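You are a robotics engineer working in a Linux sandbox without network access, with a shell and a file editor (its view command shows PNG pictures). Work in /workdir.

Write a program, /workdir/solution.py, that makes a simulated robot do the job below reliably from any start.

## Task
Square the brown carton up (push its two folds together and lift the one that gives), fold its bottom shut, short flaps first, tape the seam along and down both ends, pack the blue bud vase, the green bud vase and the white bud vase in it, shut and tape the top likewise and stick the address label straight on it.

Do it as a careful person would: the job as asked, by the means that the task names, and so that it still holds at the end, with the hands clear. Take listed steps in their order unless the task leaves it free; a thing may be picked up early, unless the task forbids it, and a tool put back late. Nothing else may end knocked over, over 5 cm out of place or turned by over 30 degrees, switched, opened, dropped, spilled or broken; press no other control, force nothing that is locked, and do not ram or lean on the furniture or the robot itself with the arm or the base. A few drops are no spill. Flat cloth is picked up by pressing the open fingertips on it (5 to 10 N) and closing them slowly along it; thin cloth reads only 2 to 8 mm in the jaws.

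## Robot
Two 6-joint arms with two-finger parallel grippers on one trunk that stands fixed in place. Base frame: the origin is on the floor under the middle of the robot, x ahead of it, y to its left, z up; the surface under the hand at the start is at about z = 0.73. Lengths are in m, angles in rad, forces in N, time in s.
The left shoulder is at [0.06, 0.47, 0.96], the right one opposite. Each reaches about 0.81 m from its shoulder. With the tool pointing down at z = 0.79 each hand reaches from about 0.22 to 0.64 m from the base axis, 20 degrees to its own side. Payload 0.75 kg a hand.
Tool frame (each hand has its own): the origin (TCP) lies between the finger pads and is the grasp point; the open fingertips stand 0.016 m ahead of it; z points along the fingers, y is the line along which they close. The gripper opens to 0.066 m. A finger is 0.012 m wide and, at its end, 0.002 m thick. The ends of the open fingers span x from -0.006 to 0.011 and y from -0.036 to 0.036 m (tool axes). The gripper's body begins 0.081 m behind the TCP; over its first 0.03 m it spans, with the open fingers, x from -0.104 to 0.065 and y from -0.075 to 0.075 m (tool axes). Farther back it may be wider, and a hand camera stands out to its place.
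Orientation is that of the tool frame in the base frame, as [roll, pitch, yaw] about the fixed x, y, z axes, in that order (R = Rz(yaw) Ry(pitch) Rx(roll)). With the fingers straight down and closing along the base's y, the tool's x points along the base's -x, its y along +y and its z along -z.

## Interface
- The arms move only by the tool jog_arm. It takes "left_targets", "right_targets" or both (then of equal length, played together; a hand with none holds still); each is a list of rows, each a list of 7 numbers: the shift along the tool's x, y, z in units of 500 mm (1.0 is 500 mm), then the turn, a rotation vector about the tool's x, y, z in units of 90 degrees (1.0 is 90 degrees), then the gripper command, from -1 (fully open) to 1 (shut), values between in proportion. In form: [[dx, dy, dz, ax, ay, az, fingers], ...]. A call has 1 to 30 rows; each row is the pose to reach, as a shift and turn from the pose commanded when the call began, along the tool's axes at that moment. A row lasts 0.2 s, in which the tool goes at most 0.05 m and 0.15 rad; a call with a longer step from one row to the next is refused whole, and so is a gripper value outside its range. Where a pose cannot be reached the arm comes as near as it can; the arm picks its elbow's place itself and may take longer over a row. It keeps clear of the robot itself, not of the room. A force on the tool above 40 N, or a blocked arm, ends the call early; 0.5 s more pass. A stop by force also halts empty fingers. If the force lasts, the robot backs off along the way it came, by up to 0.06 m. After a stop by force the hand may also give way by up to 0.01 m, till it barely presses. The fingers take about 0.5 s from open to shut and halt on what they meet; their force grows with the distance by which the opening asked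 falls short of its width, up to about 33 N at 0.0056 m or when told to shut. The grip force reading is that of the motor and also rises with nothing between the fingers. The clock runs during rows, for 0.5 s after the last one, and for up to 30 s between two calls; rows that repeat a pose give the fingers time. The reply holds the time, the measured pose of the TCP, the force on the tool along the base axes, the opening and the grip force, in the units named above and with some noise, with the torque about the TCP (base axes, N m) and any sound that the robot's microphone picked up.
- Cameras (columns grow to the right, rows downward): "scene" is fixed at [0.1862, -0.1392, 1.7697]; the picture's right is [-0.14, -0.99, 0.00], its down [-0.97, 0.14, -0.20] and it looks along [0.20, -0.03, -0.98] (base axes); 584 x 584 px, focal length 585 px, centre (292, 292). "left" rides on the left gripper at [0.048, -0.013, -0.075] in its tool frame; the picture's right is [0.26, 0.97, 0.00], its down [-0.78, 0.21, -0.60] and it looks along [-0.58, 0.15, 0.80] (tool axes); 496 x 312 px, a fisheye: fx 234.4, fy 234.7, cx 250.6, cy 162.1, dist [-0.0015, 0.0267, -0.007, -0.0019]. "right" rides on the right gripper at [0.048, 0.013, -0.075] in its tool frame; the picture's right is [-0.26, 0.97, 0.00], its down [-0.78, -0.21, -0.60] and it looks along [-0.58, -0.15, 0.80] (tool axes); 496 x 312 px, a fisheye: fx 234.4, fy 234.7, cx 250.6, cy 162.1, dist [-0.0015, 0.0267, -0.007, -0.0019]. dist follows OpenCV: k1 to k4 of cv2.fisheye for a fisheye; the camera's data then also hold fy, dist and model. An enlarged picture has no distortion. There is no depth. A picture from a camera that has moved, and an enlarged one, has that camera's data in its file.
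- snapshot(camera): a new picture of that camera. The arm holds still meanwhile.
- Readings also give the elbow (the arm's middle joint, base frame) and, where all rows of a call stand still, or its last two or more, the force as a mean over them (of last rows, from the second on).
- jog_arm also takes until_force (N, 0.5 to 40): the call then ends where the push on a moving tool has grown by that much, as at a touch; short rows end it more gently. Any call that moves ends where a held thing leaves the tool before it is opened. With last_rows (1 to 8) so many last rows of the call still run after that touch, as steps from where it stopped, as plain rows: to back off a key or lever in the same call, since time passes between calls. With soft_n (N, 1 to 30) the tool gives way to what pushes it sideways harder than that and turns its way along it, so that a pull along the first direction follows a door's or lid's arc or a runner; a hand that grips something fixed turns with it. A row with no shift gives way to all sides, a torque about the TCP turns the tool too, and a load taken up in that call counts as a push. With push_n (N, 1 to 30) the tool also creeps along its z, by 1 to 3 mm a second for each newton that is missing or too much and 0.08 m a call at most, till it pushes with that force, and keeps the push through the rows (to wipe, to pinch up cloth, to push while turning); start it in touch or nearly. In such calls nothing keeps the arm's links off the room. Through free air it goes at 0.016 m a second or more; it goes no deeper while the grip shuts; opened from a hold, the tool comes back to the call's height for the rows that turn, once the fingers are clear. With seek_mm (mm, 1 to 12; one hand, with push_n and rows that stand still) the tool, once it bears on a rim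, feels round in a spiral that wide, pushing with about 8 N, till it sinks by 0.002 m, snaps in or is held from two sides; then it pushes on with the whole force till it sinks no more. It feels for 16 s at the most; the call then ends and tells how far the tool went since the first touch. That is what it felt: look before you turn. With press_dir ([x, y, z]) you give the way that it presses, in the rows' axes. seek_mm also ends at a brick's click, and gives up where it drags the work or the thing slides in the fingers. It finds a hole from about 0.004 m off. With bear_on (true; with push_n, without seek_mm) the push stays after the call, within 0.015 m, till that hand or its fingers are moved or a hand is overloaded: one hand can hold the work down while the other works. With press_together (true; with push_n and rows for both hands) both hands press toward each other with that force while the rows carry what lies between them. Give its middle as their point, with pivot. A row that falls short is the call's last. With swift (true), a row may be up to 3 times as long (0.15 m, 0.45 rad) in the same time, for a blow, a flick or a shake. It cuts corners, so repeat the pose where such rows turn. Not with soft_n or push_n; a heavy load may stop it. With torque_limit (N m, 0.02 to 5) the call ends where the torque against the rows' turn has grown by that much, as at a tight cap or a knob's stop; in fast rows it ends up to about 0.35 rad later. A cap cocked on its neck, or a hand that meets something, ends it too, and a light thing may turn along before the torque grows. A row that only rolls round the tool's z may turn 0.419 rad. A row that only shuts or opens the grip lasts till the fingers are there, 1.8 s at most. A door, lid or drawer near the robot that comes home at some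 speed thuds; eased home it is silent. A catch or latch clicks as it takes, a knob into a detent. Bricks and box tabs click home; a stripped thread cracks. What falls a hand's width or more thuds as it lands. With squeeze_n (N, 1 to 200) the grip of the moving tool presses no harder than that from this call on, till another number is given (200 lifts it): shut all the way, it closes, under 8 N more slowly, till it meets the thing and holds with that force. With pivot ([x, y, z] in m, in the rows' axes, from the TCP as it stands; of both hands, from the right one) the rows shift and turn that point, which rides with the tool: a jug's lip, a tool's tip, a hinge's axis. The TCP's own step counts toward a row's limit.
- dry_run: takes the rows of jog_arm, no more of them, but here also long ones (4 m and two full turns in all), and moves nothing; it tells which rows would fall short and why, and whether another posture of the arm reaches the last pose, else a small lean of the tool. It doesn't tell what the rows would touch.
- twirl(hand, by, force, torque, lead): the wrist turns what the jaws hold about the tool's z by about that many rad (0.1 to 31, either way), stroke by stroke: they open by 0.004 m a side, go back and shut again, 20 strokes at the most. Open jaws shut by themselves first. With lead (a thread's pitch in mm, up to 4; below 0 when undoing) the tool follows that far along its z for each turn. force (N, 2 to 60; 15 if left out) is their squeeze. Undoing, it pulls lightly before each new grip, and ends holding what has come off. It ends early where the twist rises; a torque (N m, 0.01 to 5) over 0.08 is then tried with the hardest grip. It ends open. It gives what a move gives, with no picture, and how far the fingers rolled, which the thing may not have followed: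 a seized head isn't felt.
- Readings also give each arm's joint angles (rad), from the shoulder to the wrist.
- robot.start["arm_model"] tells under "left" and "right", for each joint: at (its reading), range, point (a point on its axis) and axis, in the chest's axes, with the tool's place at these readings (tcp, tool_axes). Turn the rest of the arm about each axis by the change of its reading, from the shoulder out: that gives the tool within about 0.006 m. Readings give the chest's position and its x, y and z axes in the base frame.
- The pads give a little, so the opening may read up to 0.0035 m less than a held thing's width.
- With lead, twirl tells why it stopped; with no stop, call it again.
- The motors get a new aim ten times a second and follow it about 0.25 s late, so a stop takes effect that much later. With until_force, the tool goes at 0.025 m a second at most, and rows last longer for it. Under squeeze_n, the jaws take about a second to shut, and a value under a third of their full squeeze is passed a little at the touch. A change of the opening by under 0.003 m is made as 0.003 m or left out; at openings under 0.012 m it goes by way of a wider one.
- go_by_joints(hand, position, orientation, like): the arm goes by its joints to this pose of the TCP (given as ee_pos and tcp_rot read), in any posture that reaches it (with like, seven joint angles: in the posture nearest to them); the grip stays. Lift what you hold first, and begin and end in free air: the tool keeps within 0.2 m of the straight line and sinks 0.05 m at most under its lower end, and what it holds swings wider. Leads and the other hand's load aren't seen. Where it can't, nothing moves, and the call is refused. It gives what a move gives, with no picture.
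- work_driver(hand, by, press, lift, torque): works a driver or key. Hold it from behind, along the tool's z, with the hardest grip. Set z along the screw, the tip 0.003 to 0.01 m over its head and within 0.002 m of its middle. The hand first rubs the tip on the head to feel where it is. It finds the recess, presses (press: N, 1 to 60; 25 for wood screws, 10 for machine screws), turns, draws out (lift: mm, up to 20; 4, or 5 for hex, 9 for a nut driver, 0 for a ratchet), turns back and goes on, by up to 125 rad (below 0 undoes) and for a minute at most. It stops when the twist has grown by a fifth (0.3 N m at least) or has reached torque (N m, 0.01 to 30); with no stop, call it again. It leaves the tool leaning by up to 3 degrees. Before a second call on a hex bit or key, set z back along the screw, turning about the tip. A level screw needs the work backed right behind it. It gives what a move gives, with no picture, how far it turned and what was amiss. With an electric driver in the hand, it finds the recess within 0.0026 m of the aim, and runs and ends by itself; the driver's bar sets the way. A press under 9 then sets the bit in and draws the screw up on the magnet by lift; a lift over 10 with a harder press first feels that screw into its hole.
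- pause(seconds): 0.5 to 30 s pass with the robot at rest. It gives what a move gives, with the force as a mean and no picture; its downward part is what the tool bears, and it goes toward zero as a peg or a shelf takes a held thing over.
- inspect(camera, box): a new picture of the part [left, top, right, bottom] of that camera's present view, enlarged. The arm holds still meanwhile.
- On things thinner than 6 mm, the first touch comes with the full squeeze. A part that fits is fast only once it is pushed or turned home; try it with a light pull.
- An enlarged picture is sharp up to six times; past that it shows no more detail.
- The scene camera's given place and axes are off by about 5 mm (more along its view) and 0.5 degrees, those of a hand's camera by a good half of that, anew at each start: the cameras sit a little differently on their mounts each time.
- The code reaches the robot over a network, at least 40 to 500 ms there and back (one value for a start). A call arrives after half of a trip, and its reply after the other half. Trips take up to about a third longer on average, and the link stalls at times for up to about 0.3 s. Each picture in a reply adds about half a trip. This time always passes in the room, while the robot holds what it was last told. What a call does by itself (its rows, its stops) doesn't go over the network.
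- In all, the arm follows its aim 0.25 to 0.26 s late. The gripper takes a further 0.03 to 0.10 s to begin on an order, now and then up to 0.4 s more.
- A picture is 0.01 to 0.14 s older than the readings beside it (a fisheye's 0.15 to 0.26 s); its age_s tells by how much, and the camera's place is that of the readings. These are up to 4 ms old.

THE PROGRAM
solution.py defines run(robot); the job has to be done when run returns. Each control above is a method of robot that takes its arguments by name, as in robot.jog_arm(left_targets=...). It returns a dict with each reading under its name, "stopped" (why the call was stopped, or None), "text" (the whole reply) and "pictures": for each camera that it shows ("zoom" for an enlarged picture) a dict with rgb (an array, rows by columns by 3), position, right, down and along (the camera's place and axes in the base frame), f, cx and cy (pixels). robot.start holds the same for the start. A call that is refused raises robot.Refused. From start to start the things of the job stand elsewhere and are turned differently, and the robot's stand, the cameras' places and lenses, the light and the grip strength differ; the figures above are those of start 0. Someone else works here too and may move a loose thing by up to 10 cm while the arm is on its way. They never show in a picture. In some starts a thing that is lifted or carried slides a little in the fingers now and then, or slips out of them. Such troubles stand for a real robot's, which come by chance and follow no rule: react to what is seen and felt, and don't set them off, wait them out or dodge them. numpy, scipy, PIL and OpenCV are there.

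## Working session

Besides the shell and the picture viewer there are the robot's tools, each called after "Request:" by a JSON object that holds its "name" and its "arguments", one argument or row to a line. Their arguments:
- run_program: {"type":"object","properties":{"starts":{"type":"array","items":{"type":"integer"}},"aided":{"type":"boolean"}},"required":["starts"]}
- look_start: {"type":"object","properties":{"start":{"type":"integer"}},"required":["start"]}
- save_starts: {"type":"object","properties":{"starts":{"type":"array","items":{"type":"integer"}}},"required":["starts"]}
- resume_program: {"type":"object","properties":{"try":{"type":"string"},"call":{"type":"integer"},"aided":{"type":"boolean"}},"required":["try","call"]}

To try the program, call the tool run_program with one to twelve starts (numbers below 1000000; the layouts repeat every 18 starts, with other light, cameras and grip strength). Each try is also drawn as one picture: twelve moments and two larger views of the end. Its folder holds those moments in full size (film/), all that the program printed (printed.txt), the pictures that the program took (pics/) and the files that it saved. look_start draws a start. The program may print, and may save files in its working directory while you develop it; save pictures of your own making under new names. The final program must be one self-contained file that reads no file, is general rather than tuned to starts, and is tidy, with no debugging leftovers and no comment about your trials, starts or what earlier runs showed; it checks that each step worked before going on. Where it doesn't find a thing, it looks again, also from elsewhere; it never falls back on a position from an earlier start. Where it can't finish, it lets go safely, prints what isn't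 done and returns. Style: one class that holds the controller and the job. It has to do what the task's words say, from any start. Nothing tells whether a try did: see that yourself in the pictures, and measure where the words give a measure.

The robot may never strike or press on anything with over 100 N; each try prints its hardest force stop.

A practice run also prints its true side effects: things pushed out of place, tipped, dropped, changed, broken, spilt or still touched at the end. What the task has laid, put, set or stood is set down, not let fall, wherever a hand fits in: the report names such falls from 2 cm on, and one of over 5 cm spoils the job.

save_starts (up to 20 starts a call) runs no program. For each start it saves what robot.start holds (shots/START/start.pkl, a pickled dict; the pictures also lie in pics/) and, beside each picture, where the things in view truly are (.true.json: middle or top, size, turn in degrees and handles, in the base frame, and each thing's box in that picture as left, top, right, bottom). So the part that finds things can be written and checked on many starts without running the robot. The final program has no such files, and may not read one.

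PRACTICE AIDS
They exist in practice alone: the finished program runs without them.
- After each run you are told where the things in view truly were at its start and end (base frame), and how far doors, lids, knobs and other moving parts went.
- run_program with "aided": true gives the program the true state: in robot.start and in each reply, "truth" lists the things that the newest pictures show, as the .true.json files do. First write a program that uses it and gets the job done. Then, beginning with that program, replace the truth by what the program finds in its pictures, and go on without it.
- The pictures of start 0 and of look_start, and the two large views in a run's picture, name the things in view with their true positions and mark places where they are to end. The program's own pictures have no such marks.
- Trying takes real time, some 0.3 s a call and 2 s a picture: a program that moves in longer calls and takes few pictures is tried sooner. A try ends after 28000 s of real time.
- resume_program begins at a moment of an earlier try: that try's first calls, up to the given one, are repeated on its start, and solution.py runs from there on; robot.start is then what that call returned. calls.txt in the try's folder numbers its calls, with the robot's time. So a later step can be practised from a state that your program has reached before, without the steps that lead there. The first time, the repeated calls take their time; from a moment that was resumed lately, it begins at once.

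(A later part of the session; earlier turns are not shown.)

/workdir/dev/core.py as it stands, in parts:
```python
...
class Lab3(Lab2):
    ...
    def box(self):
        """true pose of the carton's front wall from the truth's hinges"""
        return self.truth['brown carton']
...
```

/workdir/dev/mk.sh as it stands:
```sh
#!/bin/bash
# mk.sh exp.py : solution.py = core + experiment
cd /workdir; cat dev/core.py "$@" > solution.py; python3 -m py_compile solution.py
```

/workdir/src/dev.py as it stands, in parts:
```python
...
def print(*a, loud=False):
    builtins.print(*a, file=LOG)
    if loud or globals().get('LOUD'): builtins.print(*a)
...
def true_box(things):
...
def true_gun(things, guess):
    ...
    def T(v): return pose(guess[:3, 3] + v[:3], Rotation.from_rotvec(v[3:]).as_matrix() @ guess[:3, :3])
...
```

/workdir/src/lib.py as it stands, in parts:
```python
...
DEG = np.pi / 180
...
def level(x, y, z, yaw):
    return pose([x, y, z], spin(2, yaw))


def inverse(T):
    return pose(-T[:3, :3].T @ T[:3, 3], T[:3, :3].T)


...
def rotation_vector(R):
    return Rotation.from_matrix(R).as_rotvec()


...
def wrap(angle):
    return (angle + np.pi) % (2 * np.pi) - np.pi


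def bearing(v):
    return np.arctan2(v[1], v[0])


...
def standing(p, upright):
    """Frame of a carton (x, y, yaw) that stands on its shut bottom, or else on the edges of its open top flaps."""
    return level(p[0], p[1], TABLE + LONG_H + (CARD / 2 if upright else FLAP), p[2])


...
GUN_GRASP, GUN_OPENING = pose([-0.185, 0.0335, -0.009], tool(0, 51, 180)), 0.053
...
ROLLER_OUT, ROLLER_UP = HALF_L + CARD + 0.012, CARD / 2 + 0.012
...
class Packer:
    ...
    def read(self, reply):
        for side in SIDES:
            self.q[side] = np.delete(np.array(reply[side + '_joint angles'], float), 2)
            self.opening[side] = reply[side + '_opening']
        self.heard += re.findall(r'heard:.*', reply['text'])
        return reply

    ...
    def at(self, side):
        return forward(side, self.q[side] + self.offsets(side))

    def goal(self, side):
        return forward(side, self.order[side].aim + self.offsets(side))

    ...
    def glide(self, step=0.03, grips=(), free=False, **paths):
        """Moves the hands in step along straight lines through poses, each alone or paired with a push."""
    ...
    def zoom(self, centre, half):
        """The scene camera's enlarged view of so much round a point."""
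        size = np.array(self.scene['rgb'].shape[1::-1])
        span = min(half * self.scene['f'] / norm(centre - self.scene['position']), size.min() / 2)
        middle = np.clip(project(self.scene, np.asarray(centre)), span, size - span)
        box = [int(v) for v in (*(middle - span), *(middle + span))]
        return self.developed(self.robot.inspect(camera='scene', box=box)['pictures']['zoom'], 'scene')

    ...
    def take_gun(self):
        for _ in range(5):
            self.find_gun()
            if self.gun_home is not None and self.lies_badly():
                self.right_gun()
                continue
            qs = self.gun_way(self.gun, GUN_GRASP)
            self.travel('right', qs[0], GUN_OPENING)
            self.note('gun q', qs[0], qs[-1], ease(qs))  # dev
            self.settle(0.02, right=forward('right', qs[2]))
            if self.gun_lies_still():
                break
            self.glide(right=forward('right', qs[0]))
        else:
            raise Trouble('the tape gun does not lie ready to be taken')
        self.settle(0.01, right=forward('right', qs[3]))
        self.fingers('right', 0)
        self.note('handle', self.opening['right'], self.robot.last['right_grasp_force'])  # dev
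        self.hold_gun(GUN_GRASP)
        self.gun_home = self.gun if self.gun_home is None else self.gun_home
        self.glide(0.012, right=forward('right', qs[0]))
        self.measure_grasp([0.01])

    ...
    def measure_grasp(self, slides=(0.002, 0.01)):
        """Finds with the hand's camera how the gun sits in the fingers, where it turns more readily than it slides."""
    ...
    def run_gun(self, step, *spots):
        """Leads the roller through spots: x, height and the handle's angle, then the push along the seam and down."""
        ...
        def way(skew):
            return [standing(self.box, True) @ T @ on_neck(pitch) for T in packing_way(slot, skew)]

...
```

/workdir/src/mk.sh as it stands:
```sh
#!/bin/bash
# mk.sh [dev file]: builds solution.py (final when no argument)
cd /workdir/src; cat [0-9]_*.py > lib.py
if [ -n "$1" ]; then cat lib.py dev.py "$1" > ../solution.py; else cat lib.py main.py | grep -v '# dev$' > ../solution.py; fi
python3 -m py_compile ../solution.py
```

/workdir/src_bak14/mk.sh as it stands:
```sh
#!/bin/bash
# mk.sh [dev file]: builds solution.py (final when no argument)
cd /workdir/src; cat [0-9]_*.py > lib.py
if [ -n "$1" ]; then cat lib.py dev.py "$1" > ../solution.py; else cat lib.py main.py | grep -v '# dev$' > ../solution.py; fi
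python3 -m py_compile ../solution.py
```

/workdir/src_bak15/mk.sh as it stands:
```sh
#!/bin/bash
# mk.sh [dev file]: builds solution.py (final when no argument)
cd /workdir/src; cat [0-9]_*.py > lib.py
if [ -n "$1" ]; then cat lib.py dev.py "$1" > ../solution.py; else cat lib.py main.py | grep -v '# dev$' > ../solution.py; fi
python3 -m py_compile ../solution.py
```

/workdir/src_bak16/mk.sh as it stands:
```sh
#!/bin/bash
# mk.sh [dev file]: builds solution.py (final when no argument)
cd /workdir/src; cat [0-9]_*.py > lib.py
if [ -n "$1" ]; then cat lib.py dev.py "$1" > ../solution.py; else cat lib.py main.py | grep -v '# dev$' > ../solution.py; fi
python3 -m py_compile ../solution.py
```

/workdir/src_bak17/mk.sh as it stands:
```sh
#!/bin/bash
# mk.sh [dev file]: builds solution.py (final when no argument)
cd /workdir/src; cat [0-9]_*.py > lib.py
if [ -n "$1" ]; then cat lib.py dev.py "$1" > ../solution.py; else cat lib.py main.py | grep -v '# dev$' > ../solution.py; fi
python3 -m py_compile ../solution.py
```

View /workdir/runs/165_start4094/film.png

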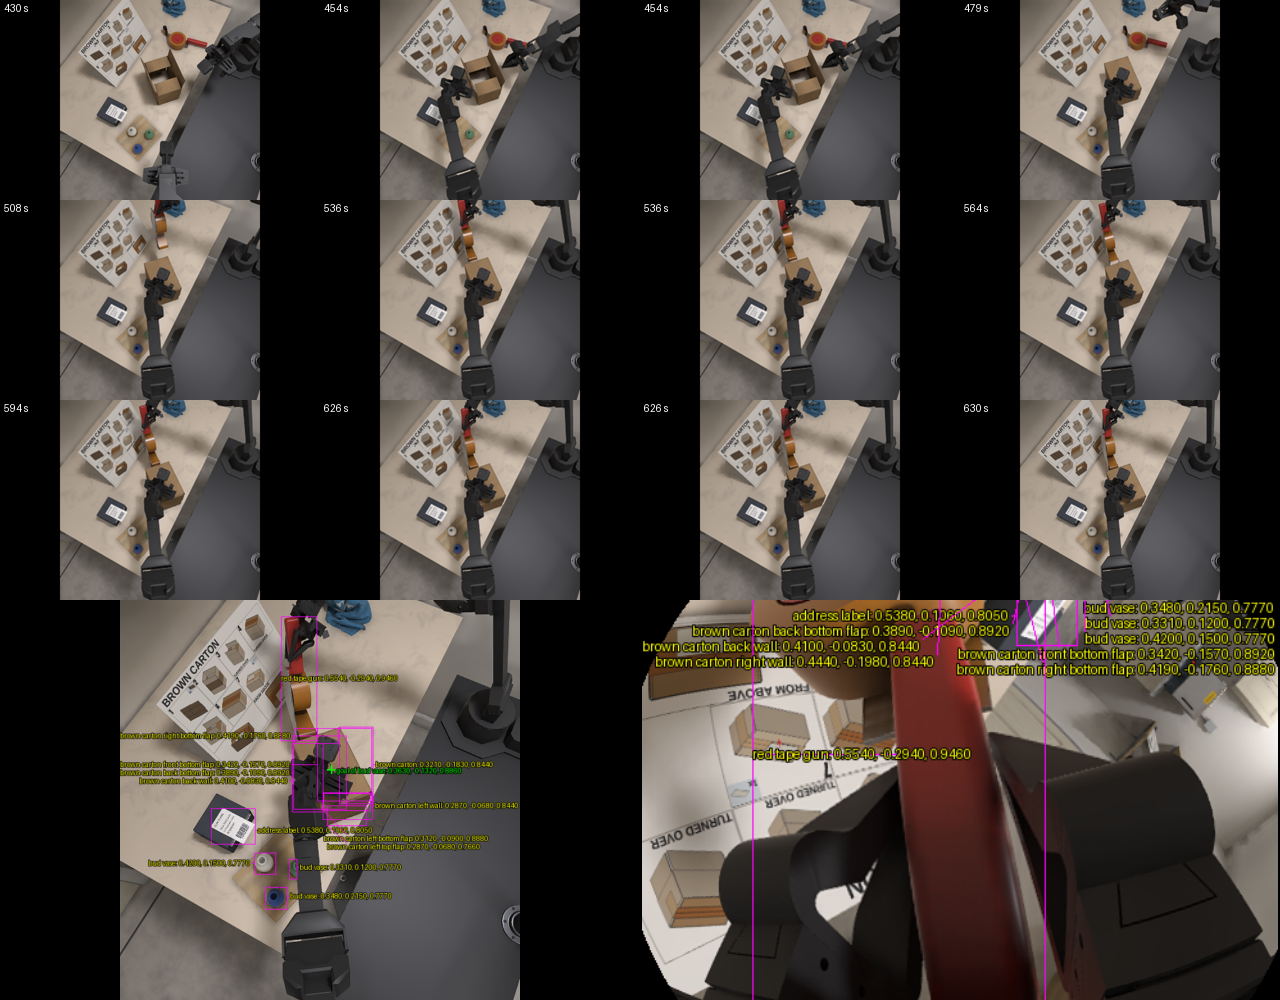

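```bash
cd /workdir/src; cat > x/k3.py <<'EOF'

STATE='164_start4094/far'
def true_rel(J):
    F = standing(J.box, J.upright); G0 = J.at('right') @ inverse(J.grasp); L = inverse(F) @ G0
    J.zoom(F[:3, 3] + 0.1 * Z, 0.3)
    G, B = true_gun(J.robot.things, G0), true_box(J.robot.things)
    yaw = J.box[2] + wrap(2 * (bearing(B[:3, 0]) - J.box[2])) / 2
    Bt = level(*B[:3, 3], yaw); T = inverse(Bt) @ G
    return (T - L)[:3, 3], np.array([*Bt[:2, 3], yaw]), rotation_vector(T[:3, :3] @ L[:3, :3].T) / DEG

def trial(J, end, lean, height, depth, rows, down, along):
    F = standing(J.box, J.upright)
    J.glide(left=(J.goal('left'), -down * Z - along * F[:3, 0]))
    J.run_gun(0.015, (end * (ROLLER_OUT + 0.024), height, lean))
    rel, b0, rot = true_rel(J); off = -rel[0]
    clear = (end * (ROLLER_OUT + 0.024) + off, height, lean)
    J.run_gun(0.012, clear); f0 = np.array(J.robot.last['left_force'])
    pressed = (end * (ROLLER_OUT - depth) + off, height, lean, -end * 4.5, 0)
    heard = J.run_gun(0.045, *[pressed] * rows, clear)
    J.measure_grasp(); rel, b1, _ = true_rel(J)
    pry = rotation_vector((J.grasp @ inverse(GUN_GRASP))[:3, :3]) / DEG
    J.box[:3] += b1 - b0
    if 'rip' in heard:
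        J.run_gun(0.02, (end * (ROLLER_OUT + 0.044), 0.075, 105 if end < 0 else 45)); 
        if 'snap' not in ' '.join(J.heard): print('no snap')
    print('   T', depth, rows, down, along, heard, 'rel', np.round(1000 * rel), 'rot', np.round(rot, 1), 'pry', np.round(pry, 1), 'lf', f0)
    return '%s(%.1f|%.1f|%.0f)' % ('R' if 'rip' in heard else '-', 1000 * (b1 - b0)[:2] @ F[:2, 0], (b1 - b0)[2] / DEG, rot[2])

STYLES = [(0.007, 2, 23, 0), (0.007, 2, 23, 8), (0.007, 4, 23, 8), (0.003, 2, 23, 8)]
def experiment(J):
    out = {s: [] for s in STYLES}
    try:
        for n in range(6):
            for s in STYLES:
                out[s].append(trial(J, -1, 120, -0.036, *s))
    finally:
        for s in STYLES: print(s, *out[s], loud=True)
EOF
./mk.sh x/k3.py
```

```text
(no output)
```

Request:
{"name": "resume_program", "arguments": {
  "try": "164_start4094",
  "call": 317,
  "aided": true
}}

```text
start 4094: the program ran to its end; ended at 666 s after 197 calls; force stops 0; side effects: parcel back bottom is still touched; parcel front bottom is still touched; parcel gun is still touched; picture: runs/166_start4094/film.png
truly, at the start (base frame, m): brown carton middle [0.401, -0.127, 0.732], turned -82.0 degrees; bud vase middle [0.348, 0.215, 0.777], turned 75.0 degrees; brown carton inside top [0.359, -0.133, 0.798], turned -82.0 degrees; bud vase middle [0.331, 0.12, 0.777], turned 75.0 degrees; bud vase middle [0.42, 0.15, 0.777], turned 75.0 degrees; address label middle [0.538, 0.106, 0.805], turned -89.0 degrees; brown carton left bottom flap middle [0.319, -0.103, 0.738], turned to 0.0 degrees (shut 90.0, open 0.0); brown carton front bottom flap middle [0.321, -0.138, 0.732], turned to 0.0 degrees (shut 90.0, open 0.0); brown carton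 left wall middle [0.396, -0.092, 0.738], turned to 2.0 degrees (shut 90.0, open 0.0); brown carton back bottom flap middle [0.339, -0.267, 0.74], turned to 0.0 degrees (shut 90.0, open 0.0); vase board middle [0.377, 0.157, 0.736], turned -105.0 degrees; brown carton back wall middle [0.42, -0.255, 0.74], turned to 178.0 degrees (shut 90.0, open 0.0); brown carton left top flap middle [0.473, -0.081, 0.738], turned to 0.0 degrees (shut 90.0, open 0.0); brown carton front top flap middle [0.482, -0.115, 0.732], turned to 0.0 degrees (shut 90.0, open 0.0); label feeder middle [0.57, 0.106, 0.767], turned -89.0 degrees; brown carton back top flap middle [0.5, -0.244, 0.74], turned to 0.0 degrees (shut 90.0, open 0.0)
truly, at the end (base frame, m): brown carton middle [0.32, -0.182, 0.844], turned -38.0 degrees; bud vase middle [0.348, 0.215, 0.777], turned 75.0 degrees; brown carton inside top [0.361, -0.129, 0.886], turned -38.0 degrees; bud vase middle [0.331, 0.12, 0.777], turned 75.0 degrees; bud vase middle [0.42, 0.15, 0.777], turned 75.0 degrees; address label middle [0.538, 0.106, 0.805], turned -89.0 degrees; brown carton back bottom flap middle [0.384, -0.104, 0.892], turned to 90.3 degrees (shut 90.0, open 0.0); brown carton front bottom flap middle [0.34, -0.156, 0.892], turned to 90.4 degrees (shut 90.0, open 0.0); brown carton right bottom flap middle [0.417, -0.171, 0.888], turned to 90.1 degrees (shut 90.0, open 0.0); brown carton left bottom flap middle [0.307, -0.089, 0.888], turned to 90.0 degrees (shut 90.0, open 0.0); brown carton back wall middle [0.404, -0.078, 0.844], turned to 91.6 degrees (shut 90.0, open 0.0); red tape gun middle [0.564, -0.284, 0.945], turned 136.0 degrees; brown carton right wall middle [0.443, -0.192, 0.844], turned to 88.4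 degrees (shut 90.0, open 0.0); brown carton left wall middle [0.281, -0.068, 0.844], turned to 88.4 degrees (shut 90.0, open 0.0); brown carton back top flap middle [0.404, -0.078, 0.763], turned to -0.3 degrees (shut 90.0, open 0.0); brown carton right top flap middle [0.443, -0.192, 0.766], turned to 0.0 degrees (shut 90.0, open 0.0)
truly, parts that move: brown carton left bottom flap turns from 90 (shut) to 0 (open) degrees: 0 at the start, 0 to 90 on the way, 90 at the end; brown carton front bottom flap turns from 90 (shut) to 0 (open) degrees: 0 at the start, 0 to 90.4 on the way, 90.4 at the end; brown carton left wall turns from 90 (shut) to 0 (open) degrees: 2 at the start, 2 to 88.9 on the way, 88.4 at the end; brown carton back bottom flap turns from 90 (shut) to 0 (open) degrees: 0 at the start, 0 to 90.4 on the way, 90.3 at the end; brown carton back wall turns from 90 (shut) to 0 (open) degrees: 178 at the start, 91.1 to 178 on the way, 91.6 at the end; brown carton left top flap turns from 90 (shut) to 0 (open) degrees: 0 at the start, 0 to 0 on the way, -0 at the end; brown carton front top flap turns from 90 (shut) to 0 (open) degrees: 0 at the start, 0 to 0 on the way, 0 at the end; brown carton back top flap turns from 90 (shut) to 0 (open) degrees: 0 at the start, -0.4 to 0 on the way, -0.3 at the end
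(0.007, 2, 23, 0) -(1.5|0.1|-2) R(2.1|0.3|-0) -(1.7|0.2|-0) -(1.8|0.3|2) -(1.6|0.3|1) -(1.6|0.2|1)
(0.007, 2, 23, 8) -(2.8|0.0|-1) R(2.8|0.4|0) -(2.7|0.4|1) R(3.0|0.1|2) -(3.1|0.3|1) -(1.4|-0.0|2)
(0.007, 4, 23, 8) -(3.3|0.4|-2) R(2.6|0.1|1) -(2.8|0.0|1) -(2.7|0.2|2) -(2.1|-0.2|2) -(1.4|0.0|2)
(0.003, 2, 23, 8) R(3.0|0.2|-2) -(2.0|0.2|1) -(2.1|0.5|1) -(2.1|0.1|2) -(1.4|0.4|3) -(1.6|0.4|1)
end 666.1 calls 514 real 158 step 5 MB 152
```

```bash
cd /workdir; grep "   T " runs/166_start4094/log.txt | cut -c1-170
```

```text
   T 0.007 2 23 0  rel [-7. -5. -2.] rot [-1.7  0.9 -1.5] pry [ 0.5 -7.  -0.4] lf [ 3.7 -4.1 16.8]
   T 0.007 2 23 8  rel [-9. -7. -2.] rot [-2.   0.3 -1.3] pry [ 0.3 -7.2 -0.4] lf [-8.   9.5 14.2]
   T 0.007 4 23 8  rel [-10.  -3.  -3.] rot [-1.8  0.5 -2. ] pry [-0.1 -7.5 -0.4] lf [-4.5  6.  14.2]
   T 0.003 2 23 8 heard: rip rel [-8. -1. -1.] rot [-1.3  0.8 -2.1] pry [-0.  -8.7 -0.8] lf [-3.8  3.7 12.9]
   T 0.007 2 23 0 heard: rip rel [-7. -1. -2.] rot [-0.7 -0.2 -0.3] pry [-0.2 -8.3 -0.7] lf [ 6.  -8.8 16. ]
   T 0.007 2 23 8 heard: rip rel [-9. -3. -3.] rot [-1.5 -0.4  0.4] pry [-0.5 -8.3 -0.5] lf [-4.   5.9 13.3]
   T 0.007 4 23 8 heard: rip rel [-9. -3. -3.] rot [-1.7 -0.2  0.7] pry [-0.6 -8.5 -0.6] lf [-4.   6.2 12.4]
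   T 0.003 2 23 8  rel [-7.  1. -2.] rot [-1.4 -0.2  0.6] pry [-0.6 -9.2 -0.7] lf [-2.8  3.5 13.5]
   T 0.007 2 23 0  rel [-8. -2. -4.] rot [-0.2  0.3 -0.3] pry [-0.8 -8.4 -0.5] lf [ 3.3 -4.4 16.1]
   T 0.007 2 23 8  rel [-8.  2. -4.] rot [-1.8  0.3  0.7] pry [-1.  -9.  -0.4] lf [-7.7 10.9 13.2]
   T 0.007 4 23 8  rel [-8.  1. -4.] rot [-1.1  0.2  1.1] pry [-1.4 -9.4 -0.4] lf [-3.9  5.9 13.3]
   T 0.003 2 23 8  rel [-6.  4. -3.] rot [-1.  -0.   0.9] pry [-1.1 -9.5 -0.6] lf [-2.9  3.5 13.1]
   T 0.007 2 23 0  rel [-6.  4. -3.] rot [-0.9 -0.2  1.8] pry [-1.3 -9.9 -0.5] lf [ 7.1 -8.6 15.6]
   T 0.007 2 23 8 heard: rip rel [-7.  2. -3.] rot [-0.9  0.1  1.5] pry [-1.5 -9.2 -0.2] lf [-3.1  3.5 14.5]
   T 0.007 4 23 8  rel [-6.  1. -4.] rot [-1.4  0.1  1.8] pry [-1.9 -9.1 -0.4] lf [-1.6  1.9 13.3]
   T 0.003 2 23 8  rel [-6. -1. -5.] rot [-1.8  0.3  2.3] pry [-2.2 -8.9 -0.1] lf [-0.5  1.9 14.5]
   T 0.007 2 23 0  rel [-6. -0. -5.] rot [-1.8  0.5  1.4] pry [-2.3 -8.6 -0.1] lf [ 1.1 -2.8 14.5]
   T 0.007 2 23 8  rel [-7. -2. -7.] rot [-2.1  0.3  1.5] pry [-2.8 -8.3  0.1] lf [-1.2  2.7 13.9]
   T 0.007 4 23 8  rel [-5. -3. -6.] rot [-2.9  0.2  2.3] pry [-2.6 -8.2 -0.1] lf [-4.9  6.3 12.9]
   T 0.003 2 23 8  rel [-5. -3. -7.] rot [-3.1  0.4  2.5] pry [-2.4 -8.1 -0.1] lf [-4.1  6.8 13.3]
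   T 0.007 2 23 0  rel [-4. -2. -7.] rot [-2.2  0.6  0.8] pry [-2.9 -8.4  0.1] lf [ 3.2 -5.  16.9]
   T 0.007 2 23 8  rel [-5. -4. -9.] rot [-2.9  0.5  2.3] pry [-3.1 -7.7  0.2] lf [-6.5  8.5 13.1]
   T 0.007 4 23 8  rel [ -4.  -7. -10.] rot [-3.9  0.6  2.1] pry [-3.1 -7.1  0.3] lf [-3.6  4.6 13.9]
   T 0.003 2 23 8  rel [ -5. -11. -11.] rot [-3.6  0.6  0.9] pry [-3.4 -6.1  0.5] lf [-2.6  3.8 13.9]
```

```bash
cd /workdir/src; python3 - <<'EOF'
s=open('x/k3.py').read()
s=s.replace("""    if 'rip' in heard:
        J.run_gun(0.02, (end * (ROLLER_OUT + 0.044), 0.075, 105 if end < 0 else 45)); 
        if 'snap' not in ' '.join(J.heard): print('no snap')
""","""    after = J.run_gun(0.02, (end * (ROLLER_OUT + 0.044), 0.075, 105 if end < 0 else 45)); heard += ' / ' + after.replace('rip', 'RP')
""")
s=s.replace("print('   T', depth,","print('   T', lean, height, depth,")
s=s.replace("STYLES = [(0.007, 2, 23, 0), (0.007, 2, 23, 8), (0.007, 4, 23, 8), (0.003, 2, 23, 8)]","STYLES = [(120, -0.036, 0.007, 2, 23, 0), (112, -0.036, 0.007, 2, 23, 0), (126, -0.036, 0.007, 2, 23, 0), (120, -0.022, 0.007, 2, 23, 0)]")
s=s.replace("trial(J, -1, 120, -0.036, *s)","trial(J, -1, *s)").replace("range(6)","range(5)")
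open('x/k4.py','w').write(s)
EOF
./mk.sh x/k4.py; grep -n "def gun_at" -A14 5_moves.py; grep -n "GUN_" 2_models.py | head -20
```

```text
287:def gun_at(x, height, degrees, y=0.0):
288-    """The upright gun, its roller so high above the long hinges and its handle so far above the way ahead."""
289-    nose = -np.cos(degrees * DEG) * X - np.sin(degrees * DEG) * Z
290-    return pose([x, y, LONG_H + height], np.column_stack([nose, np.cross(Y, nose), Y]))
291-
292-
293-def on_handle(place, lie, pitch, roll, lean=0):
294-    """The right hand's poses down to the end of a fallen gun's handle. It points to the nose, and may lean aside."""
295-    spot = apply(gun_frame(place, lie), HANDLE_END) + (GUN_LIES[lie].rise + 0.0002 * abs(lean)) * Z
296-    hand = pose(spot, spin(2, place[2]) @ spin(0, lean * DEG) @ tool(0, pitch, roll))
297-    return [above('right', hand, 0.1), raised(hand, 0.04), hand]
298-
299-
300-def tipping(place, degrees):
301-    """The motion of a gun that stands on edge, as it tips so far to its right."""
8:GUN_Z = TABLE + 0.029
9:GUN_HUB, GUN_HANDLE = np.array([-0.106, 0.06, 0.0]), np.array([-0.227, 0.033, 0.0])
11:GUN_MASS, GUN_CENTRE = 0.4, np.array([-0.11, 0.04, 0.0])
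88:GUN_RED = [drum(GUN_HUB, (0.037, 0.0235), (0.037, 0.0245)),
89:           np.vstack([GUN_HANDLE + octant * ([0.0575, 0.0035, 0.009] + 0.007 * unit(CUBE[1:7]))
92:GUN_BACK = [np.maximum(GUN_RED[0] * [1, 1, -1], [-1, 0.073, -1]), np.minimum(GUN_RED[1] + 0.008 * Z, [-0.174, 1, 1])]
93:GUN_ROLL = drum(GUN_HUB, (0.055, -0.024), (0.055, 0.024))
97:GUN_LIES = [Lie(pose(0.029 * Z), GUN_RED, GUN_ROLL, 0.003),
98:            Lie(pose(0.029 * Z, spin(0, np.pi)), GUN_BACK, np.maximum(GUN_ROLL, [-1, 0.073, -1]), -0.005),
99:            Lie(pose(0.152 * Z, spin(1, -23 * DEG) @ spin(0, -np.pi / 2)), GUN_RED[1:], GUN_ROLL, 0.002),
100:            Lie(pose(0.012 * Z, spin(1, -7 * DEG) @ spin(0, np.pi / 2)), GUN_RED[1:], GUN_ROLL, 0.009)]
105:    return level(p[0], p[1], TABLE, p[2]) @ GUN_LIES[lie].frame
109:    return placed(gun_frame(p, lie), GUN_LIES[lie].red)
113:    return placed(gun_frame(p, lie), [GUN_LIES[lie].roll])
142:    return [(frame @ pose(GUN_HUB), (0.056, 0.03)), (frame @ pose([-0.22, 0.03, 0]), (0.075, 0.018, 0.03)),
```

Request:
{"name": "resume_program", "arguments": {
  "try": "164_start4094",
  "call": 317,
  "aided": true
}}

```text
start 4094: the program ran to its end; ended at 701 s after 183 calls; force stops 1, the hardest at 40 N; side effects: parcel back bottom is still touched; parcel front bottom is still touched; parcel gun is still touched; picture: runs/167_start4094/film.png
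truly, at the start (base frame, m): brown carton middle [0.401, -0.127, 0.732], turned -82.0 degrees; bud vase middle [0.348, 0.215, 0.777], turned 75.0 degrees; brown carton inside top [0.359, -0.133, 0.798], turned -82.0 degrees; bud vase middle [0.331, 0.12, 0.777], turned 75.0 degrees; bud vase middle [0.42, 0.15, 0.777], turned 75.0 degrees; address label middle [0.538, 0.106, 0.805], turned -89.0 degrees; brown carton left bottom flap middle [0.319, -0.103, 0.738], turned to 0.0 degrees (shut 90.0, open 0.0); brown carton front bottom flap middle [0.321, -0.138, 0.732], turned to 0.0 degrees (shut 90.0, open 0.0); brown carton left wall middle [0.396, -0.092, 0.738], turned to 2.0 degrees (shut 90.0, open 0.0); brown carton back bottom flap middle [0.339, -0.267, 0.74], turned to 0.0 degrees (shut 90.0, open 0.0); vase board middle [0.377, 0.157, 0.736], turned -105.0 degrees; brown carton back wall middle [0.42, -0.255, 0.74], turned to 178.0 degrees (shut 90.0, open 0.0); brown carton left top flap middle [0.473, -0.081, 0.738], turned to 0.0 degrees (shut 90.0, open 0.0); brown carton front top flap middle [0.482, -0.115, 0.732], turned to 0.0 degrees (shut 90.0, open 0.0); label feeder middle [0.57, 0.106, 0.767], turned -89.0 degrees; brown carton back top flap middle [0.5, -0.244, 0.74], turned to 0.0 degrees (shut 90.0, open 0.0)
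truly, at the end (base frame, m): brown carton middle [0.343, -0.196, 0.844], turned -35.0 degrees; bud vase middle [0.348, 0.215, 0.777], turned 75.0 degrees; brown carton inside top [0.381, -0.141, 0.886], turned -35.0 degrees; bud vase middle [0.331, 0.12, 0.777], turned 75.0 degrees; bud vase middle [0.42, 0.15, 0.777], turned 75.0 degrees; address label middle [0.538, 0.106, 0.805], turned -89.0 degrees; brown carton front bottom flap middle [0.362, -0.169, 0.892], turned to 90.4 degrees (shut 90.0, open 0.0); brown carton back bottom flap middle [0.403, -0.115, 0.892], turned to 90.4 degrees (shut 90.0, open 0.0); brown carton left bottom flap middle [0.326, -0.103, 0.888], turned to 90.2 degrees (shut 90.0, open 0.0); brown carton right bottom flap middle [0.439, -0.181, 0.888], turned to 90.2 degrees (shut 90.0, open 0.0); brown carton back wall middle [0.422, -0.088, 0.844], turned to 91.2 degrees (shut 90.0, open 0.0); red tape gun middle [0.592, -0.28, 1.08], turned 112.0 degrees; brown carton left wall middle [0.3, -0.083, 0.844], turned to 88.8 degrees (shut 90.0, open 0.0); brown carton right wall middle [0.465, -0.201, 0.844], turned to 88.8 degrees (shut 90.0, open 0.0); brown carton left top flap middle [0.3, -0.083, 0.766], turned to -0.0 degrees (shut 90.0, open 0.0); vase board middle [0.377, 0.157, 0.736], turned -105.0 degrees
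truly, parts that move: brown carton left bottom flap turns from 90 (shut) to 0 (open) degrees: 0 at the start, 0 to 90.2 on the way, 90.2 at the end; brown carton front bottom flap turns from 90 (shut) to 0 (open) degrees: 0 at the start, 0 to 90.4 on the way, 90.4 at the end; brown carton left wall turns from 90 (shut) to 0 (open) degrees: 2 at the start, 2 to 88.9 on the way, 88.8 at the end; brown carton back bottom flap turns from 90 (shut) to 0 (open) degrees: 0 at the start, 0 to 90.4 on the way, 90.4 at the end; brown carton back wall turns from 90 (shut) to 0 (open) degrees: 178 at the start, 91.1 to 178 on the way, 91.2 at the end; brown carton left top flap turns from 90 (shut) to 0 (open) degrees: 0 at the start, 0 to 0 on the way, -0 at the end; brown carton front top flap turns from 90 (shut) to 0 (open) degrees: 0 at the start, 0 to 0 on the way, 0 at the end; brown carton back top flap turns from 90 (shut) to 0 (open) degrees: 0 at the start, -0.4 to 0 on the way, -0.3 at the end
(120, -0.036, 0.007, 2, 23, 0) -(1.5|0.1|-1) -(2.3|0.6|-2) -(2.2|0.4|1) -(1.2|0.4|-1) -(1.5|0.6|-0)
(112, -0.036, 0.007, 2, 23, 0) -(0.4|0.1|-2) -(1.7|0.4|-0) -(1.6|0.1|0) -(1.3|0.4|-3) -(0.5|0.3|-0)
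(126, -0.036, 0.007, 2, 23, 0) R(2.7|0.2|-1) -(2.1|0.4|-1) -(0.5|0.3|-0) -(0.4|0.1|-2) -(0.7|-0.0|-1)
(120, -0.022, 0.007, 2, 23, 0) -(1.6|0.6|-1) -(2.3|0.6|-1) -(2.1|0.5|0) -(1.5|0.2|-1) -(1.5|0.6|-2)
end 700.6 calls 500 real 182 step 5 MB 152
```

```bash
cd /workdir; grep "   T " runs/167_start4094/log.txt | cut -c1-170
```

```text
   T 120 -0.036 0.007 2 23 0  /  rel [-8. -6. -2.] rot [-1.7  0.4 -1.4] pry [ 0.4 -6.6 -0.2] lf [ 3.7 -4.2 16.8]
   T 112 -0.036 0.007 2 23 0  /  rel [ -8. -10.  -6.] rot [-2.4 -0.2 -2. ] pry [-0.7 -5.7  0.9] lf [ 2.  -1.1 15.9]
   T 126 -0.036 0.007 2 23 0 heard: rip / heard: snap rel [-9. -8. -6.] rot [-3.6  1.2 -1.3] pry [-0.5 -6.3  0.5] lf [ 1.3 -1.2 15.3]
   T 120 -0.022 0.007 2 23 0  /  rel [ -8. -10.  -6.] rot [-3.2  0.6 -0.7] pry [-0.8 -5.9  0.8] lf [ 1.  -1.5 16.1]
   T 120 -0.036 0.007 2 23 0  /  rel [-8. -7. -6.] rot [-3.5  1.  -1.5] pry [-1.  -6.1  0.9] lf [ 0.6 -0.8 16.6]
   T 112 -0.036 0.007 2 23 0  /  rel [-9. -8. -6.] rot [-3.5  0.9 -0.4] pry [-1.5 -6.   0.8] lf [ 0.1  0.2 15.8]
   T 126 -0.036 0.007 2 23 0  /  rel [-8. -3. -3.] rot [-3.7  1.2 -1.1] pry [-0.2 -7.8 -0.8] lf [ 0.2 -0.2 15.9]
   T 120 -0.022 0.007 2 23 0  /  rel [-7. -1. -3.] rot [-1.3  0.2 -1.1] pry [-1.1 -8.1  0. ] lf [ 0.7  0.6 16.5]
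   T 120 -0.036 0.007 2 23 0  /  rel [-7.  0. -3.] rot [-2.4  0.5  1. ] pry [-0.9 -8.3 -0.2] lf [-1.   0.1 16.5]
   T 112 -0.036 0.007 2 23 0  /  rel [-8. -3. -5.] rot [-1.5  0.   0.5] pry [-1.4 -7.5  0.5] lf [-0.3  1.3 15.3]
   T 126 -0.036 0.007 2 23 0  /  rel [ -4. -18. -16.] rot [-2.5  0.6 -0.2] pry [-2.8 -3.4  2.3] lf [-0.4  0.6 15.8]
   T 120 -0.022 0.007 2 23 0  /  rel [ -7. -26. -14.] rot [-7.5  2.4  0. ] pry [-2.9 -2.2  2.1] lf [-1.   1.1 17.4]
   T 120 -0.036 0.007 2 23 0  /  rel [ -8. -28. -15.] rot [-8.5  2.4 -1.1] pry [-3.  -2.   1.9] lf [-1.3  0.5 16. ]
   T 112 -0.036 0.007 2 23 0  /  rel [ -9. -23. -15.] rot [-8.5  1.3 -2.6] pry [-3.3 -2.3  1.9] lf [ 0.6  0.8 15.8]
   T 126 -0.036 0.007 2 23 0  /  rel [ -4. -25. -14.] rot [-8.5  2.3 -1.9] pry [-2.7 -2.4  1.1] lf [ 0.1  0.9 16.3]
   T 120 -0.022 0.007 2 23 0  /  rel [ -9. -27.  -8.] rot [-8.5  1.3 -0.8] pry [-3.2 -2.8  1.4] lf [ 0.2  0.4 16.1]
   T 120 -0.036 0.007 2 23 0  /  rel [-10. -27. -11.] rot [-8.6  1.8 -0.4] pry [-3.4 -2.2  1.9] lf [ 0.6  0.5 15.9]
   T 112 -0.036 0.007 2 23 0  /  rel [ -8. -23.  -9.] rot [-8.5  1.7 -0.5] pry [-3.2 -3.4  1.5] lf [-0.7  0.4 16. ]
   T 126 -0.036 0.007 2 23 0  /  rel [ -6. -28. -12.] rot [-7.7  1.7 -1.2] pry [-3.2 -2.5  1.3] lf [-0.7  0.6 16.1]
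   T 120 -0.022 0.007 2 23 0  /  rel [ -8. -26. -12.] rot [-8.2  1.2 -1.6] pry [-3.5 -2.3  1.4] lf [-1.3  2.6 16. ]
```

```bash
cd /workdir/src; python3 - <<'EOF'
s=open('x/k3.py').read()
a=s.index("def trial"); 
s=s[:a]+'''def trial(J, end, lean, height, way):
    F = standing(J.box, J.upright)
    J.run_gun(0.015, (end * (ROLLER_OUT + 0.024), height + way[0][1], lean))
    rel, b0, rot = true_rel(J); off = -rel[0]
    spots = [(end * (ROLLER_OUT - d) + off, height + h, lean, -end * a, b) for d, h, a, b in way]
    J.run_gun(0.012, spots[0])
    heard = J.run_gun(0.045, *spots[1:], (end * (ROLLER_OUT + 0.024) + off, height, lean))
    J.measure_grasp(); rel, b1, _ = true_rel(J)
    pry = rotation_vector((J.grasp @ inverse(GUN_GRASP))[:3, :3]) / DEG
    J.box[:3] += b1 - b0
    if 'rip' in heard:
        J.run_gun(0.02, (end * (ROLLER_OUT + 0.044), 0.075, 105 if end < 0 else 45)); 
        if 'snap' not in ' '.join(J.heard): print('no snap')
    print('   T', STYLES.index(way), heard, 'rel', np.round(1000 * rel), 'rot', np.round(rot, 1), 'pry', np.round(pry, 1))
    return '%s(%.1f|%.1f|%.0f)' % ('R' if 'rip' in heard else '-', 1000 * (b1 - b0)[:2] @ F[:2, 0], (b1 - b0)[2] / DEG, pry[2])

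STYLES = [
    ((-0.02, 0.022, 0, 0), (0.007, -0.004, 4.5, 3), (0.007, -0.004, 4.5, 3)),
    ((-0.024, 0.014, 0, 0), (0.005, 0.014, 4.5, 0), (0.007, -0.006, 4.5, 4)),
    ((-0.024, 0.014, 0, 0), (0.005, 0.014, 4.5, 0), (0.007, 0.008, 4.5, 4), (0.007, 0.002, 4.5, 4), (0.007, -0.004, 4.5, 4)),
    ((-0.012, 0.014, 0, 0), (0.0, 0.012, 2, 0), (0.004, 0.008, 4.5, 4), (0.008, 0.003, 6, 6), (0.012, -0.002, 6, 6))]
def experiment(J):
    out = {s: [] for s in STYLES}
    try:
        for n in range(4):
            for s in STYLES:
                out[s].append(trial(J, -1, 120, -0.036, s))
    finally:
        for s in STYLES: print(STYLES.index(s), *out[s], loud=True)
'''
open('x/k5.py','w').write(s)
EOF
./mk.sh x/k5.py
```

```text
(no output)
```

Request:
{"name": "resume_program", "arguments": {
  "try": "164_start4094",
  "call": 317,
  "aided": true
}}

```text
start 4094: the program ran to its end; ended at 605 s after 115 calls; force stops 0; side effects: parcel back bottom is still touched; parcel front bottom is still touched; parcel gun is still touched; picture: runs/168_start4094/film.png
truly, at the start (base frame, m): brown carton middle [0.401, -0.127, 0.732], turned -82.0 degrees; bud vase middle [0.348, 0.215, 0.777], turned 75.0 degrees; brown carton inside top [0.359, -0.133, 0.798], turned -82.0 degrees; bud vase middle [0.331, 0.12, 0.777], turned 75.0 degrees; bud vase middle [0.42, 0.15, 0.777], turned 75.0 degrees; address label middle [0.538, 0.106, 0.805], turned -89.0 degrees; brown carton left bottom flap middle [0.319, -0.103, 0.738], turned to 0.0 degrees (shut 90.0, open 0.0); brown carton front bottom flap middle [0.321, -0.138, 0.732], turned to 0.0 degrees (shut 90.0, open 0.0); brown carton left wall middle [0.396, -0.092, 0.738], turned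 to 2.0 degrees (shut 90.0, open 0.0); brown carton back bottom flap middle [0.339, -0.267, 0.74], turned to 0.0 degrees (shut 90.0, open 0.0); vase board middle [0.377, 0.157, 0.736], turned -105.0 degrees; brown carton back wall middle [0.42, -0.255, 0.74], turned to 178.0 degrees (shut 90.0, open 0.0); brown carton left top flap middle [0.473, -0.081, 0.738], turned to 0.0 degrees (shut 90.0, open 0.0); brown carton front top flap middle [0.482, -0.115, 0.732], turned to 0.0 degrees (shut 90.0, open 0.0); label feeder middle [0.57, 0.106, 0.767], turned -89.0 degrees; brown carton back top flap middle [0.5, -0.244, 0.74], turned to 0.0 degrees (shut 90.0, open 0.0)
truly, at the end (base frame, m): brown carton middle [0.351, -0.205, 0.844], turned -39.0 degrees; bud vase middle [0.348, 0.215, 0.777], turned 75.0 degrees; brown carton inside top [0.393, -0.152, 0.886], turned -39.0 degrees; bud vase middle [0.331, 0.12, 0.777], turned 75.0 degrees; bud vase middle [0.42, 0.15, 0.777], turned 75.0 degrees; address label middle [0.538, 0.106, 0.805], turned -89.0 degrees; brown carton left bottom flap middle [0.34, -0.111, 0.888], turned to 90.1 degrees (shut 90.0, open 0.0); brown carton front bottom flap middle [0.372, -0.179, 0.892], turned to 90.4 degrees (shut 90.0, open 0.0); brown carton back bottom flap middle [0.416, -0.128, 0.892], turned to 90.4 degrees (shut 90.0, open 0.0); brown carton left wall middle [0.314, -0.089, 0.844], turned to 88.9 degrees (shut 90.0, open 0.0); red tape gun middle [0.59, -0.306, 0.943], turned 127.0 degrees; brown carton back wall middle [0.437, -0.102, 0.844], turned to 91.1 degrees (shut 90.0, open 0.0); brown carton right bottom flap middle [0.448, -0.196, 0.888], turned to 90.1 degrees (shut 90.0, open 0.0); brown carton right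 wall middle [0.473, -0.217, 0.844], turned to 88.9 degrees (shut 90.0, open 0.0); brown carton left top flap middle [0.314, -0.089, 0.766], turned to -0.0 degrees (shut 90.0, open 0.0); brown carton back top flap middle [0.437, -0.102, 0.763], turned to -0.3 degrees (shut 90.0, open 0.0)
truly, parts that move: brown carton left bottom flap turns from 90 (shut) to 0 (open) degrees: 0 at the start, 0 to 90.1 on the way, 90.1 at the end; brown carton front bottom flap turns from 90 (shut) to 0 (open) degrees: 0 at the start, 0 to 90.4 on the way, 90.4 at the end; brown carton left wall turns from 90 (shut) to 0 (open) degrees: 2 at the start, 2 to 88.9 on the way, 88.9 at the end; brown carton back bottom flap turns from 90 (shut) to 0 (open) degrees: 0 at the start, 0 to 90.4 on the way, 90.4 at the end; brown carton back wall turns from 90 (shut) to 0 (open) degrees: 178 at the start, 91.1 to 178 on the way, 91.1 at the end; brown carton left top flap turns from 90 (shut) to 0 (open) degrees: 0 at the start, 0 to 0 on the way, -0 at the end; brown carton front top flap turns from 90 (shut) to 0 (open) degrees: 0 at the start, 0 to 0 on the way, 0 at the end; brown carton back top flap turns from 90 (shut) to 0 (open) degrees: 0 at the start, -0.4 to 0 on the way, -0.3 at the end
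0 -(0.1|0.1|-0) R(0.5|0.4|-0) -(0.0|0.0|-1) -(0.1|-0.1|0)
1 -(1.4|-0.0|-1) R(1.9|0.4|-0) -(1.8|0.4|-0) -(2.2|0.6|0)
2 -(1.6|0.4|-1) R(1.9|0.6|-1) -(1.8|0.5|-0) -(0.7|0.2|0)
3 -(0.0|0.0|0) -(0.0|0.0|-1) -(0.0|0.0|0) -(0.0|0.0|1)
end 604.5 calls 432 real 91 step 5 MB 152
```

```bash
cd /workdir; grep "   T " runs/168_start4094/log.txt | cut -c1-170
```

```text
   T 0  rel [-6. -6. -2.] rot [-1.9  0.1 -1.3] pry [ 0.5 -7.  -0.4]
   T 1  rel [-7. -4. -1.] rot [-2.3  0.8 -1.1] pry [ 0.3 -7.5 -0.6]
   T 2  rel [-7. -2. -2.] rot [-1.9  0.3 -1.1] pry [ 0.2 -8.2 -0.9]
   T 3  rel [-6. -6. -6.] rot [-1.   0.1 -1. ] pry [-1.1 -7.   0.1]
   T 0 heard: rip rel [-6. -7. -6.] rot [-3.1  1.2  0.1] pry [-1.1 -7.1 -0.1]
   T 1 heard: rip, snap rel [-6. -3. -5.] rot [-2.3 -0.  -0.9] pry [-1.4 -7.9 -0.1]
   T 2 heard: rip, snap rel [-7.  3. -2.] rot [-1.7  0.5 -0.7] pry [-0.9 -9.1 -0.8]
   T 3  rel [-5. -1. -2.] rot [-0.4 -0.1 -0.4] pry [-1.  -8.7 -0.6]
   T 0  rel [-6. -2. -4.] rot [-1.2  0.8  0.3] pry [-1.2 -8.4 -0.7]
   T 1  rel [-7. -3. -5.] rot [-1.3  0.3  0.4] pry [-1.4 -8.  -0.3]
   T 2  rel [-6. -3. -5.] rot [-2.2  0.5  0.8] pry [-1.7 -7.4 -0.3]
   T 3  rel [-5. -9. -8.] rot [-3.1  0.4  1.1] pry [-2.  -6.9  0.2]
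   T 0  rel [ -5. -12. -10.] rot [-3.3  1.1 -0. ] pry [-2.2 -6.5  0.3]
   T 1  rel [ -7. -15. -10.] rot [-4.3  1.6 -1. ] pry [-2.4 -6.3  0.4]
   T 2  rel [ -6. -20. -12.] rot [-6.1  1.  -1.1] pry [-2.2 -6.5  0.3]
   T 3  rel [ -4. -21. -12.] rot [-6.1  1.1 -1.6] pry [-2.6 -7.1  0.9]
```

```bash
cd /workdir/src; grep -n "^import\|^from" 1_base.py; grep -n "suppress" [0-9]_*.py | head; grep -n "^def bearing\|^def heading\|^def towards\|^def standing" -A5 [0-9]_*.py | head -40; sed -n 278,286p 5_moves.py; cat ed.py | head -30
```

```text
6:import itertools
7:import re
8:from collections import namedtuple
9:from contextlib import suppress
10:from functools import partial
12:import cv2
13:import numpy as np
14:from scipy.optimize import least_squares
15:from scipy.spatial.transform import Rotation
1_base.py:9:from contextlib import suppress
6_control.py:185:        with suppress(Trouble):
6_control.py:234:            with suppress(self.robot.Refused):
7_find.py:123:                with suppress(Trouble):
7_find.py:213:        with suppress(Trouble):
7_find.py:217:        with suppress(Trouble):
8_stages.py:720:        with suppress(*[Trouble] * self.retrying):
9_job.py:128:            with suppress(Exception):
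9_job.py:146:            with suppress(Trouble, self.robot.Refused):
1_base.py:118:def bearing(v):
1_base.py-119-    return np.arctan2(v[1], v[0])
1_base.py-120-
1_base.py-121-
1_base.py-122-def toward(heading):
1_base.py-123-    return np.array([np.cos(heading), np.sin(heading), 0.0])
--
2_models.py:59:def standing(p, upright):
2_models.py-60-    """Frame of a carton (x, y, yaw) that stands on its shut bottom, or else on the edges of its open top flaps."""
2_models.py-61-    return level(p[0], p[1], TABLE + LONG_H + (CARD / 2 if upright else FLAP), p[2])
2_models.py-62-
2_models.py-63-
2_models.py-64-def box_shape(p, upright):
--
5_moves.py:156:def standing_way(tube, frame, roll, skew, pitch):
5_moves.py-157-    """That hand's poses to the lying carton's upper flap (four), on till the carton stands in a frame, and away."""
5_moves.py-158-    hinge = apply(lying(*tube), [HALF_W * np.cos(tube[3]), HALF_W * np.sin(tube[3]) + CARD / 2, LONG_H])
5_moves.py-159-    end = apply(frame, [0, -HALF_W - CARD / 2, LONG_H - 0.0005])
5_moves.py-160-    heading, turned, top = tube[2] + np.pi / 2, bearing(-frame[:3, 1]), max(end[2], 0.86) + 0.073
5_moves.py-161-    back = 0.05 * toward(heading)
                        grid((-0.2, -0.25, -0.3), (0.022, 0.045), (-0.015, 0.015))])
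# Where the roller's axis is when it touches an end wall or the top.
ROLLER_OUT, ROLLER_UP = HALF_L + CARD + 0.012, CARD / 2 + 0.012
# The heights at which to try sticking the tape on an end wall: for its end, and just under the edge.
LEG_STARTS = (-0.039, -0.038, -0.037, -0.033, -0.028, -0.024)
LEG_TOPS = (-0.012, -0.012, -0.015, -0.009, -0.012, -0.019, -0.024)
LEG_MIDDLE, LEG_ENDS = -0.03, (-0.042, -0.04, -0.042, -0.04, -0.036, -0.03)


def sub(f,a,b,n=1):
    s=open(f).read(); assert s.count(a)>=1,(f,a); assert n!=1 or s.count(a)==1,('many',f,a); open(f,'w').write(s.replace(a,b))
def between(f,start,end,new):
    s=open(f).read(); i=s.index(start); j=s.index(end,i+1) if end else len(s); open(f,'w').write(s[:i]+new+s[j:])
```

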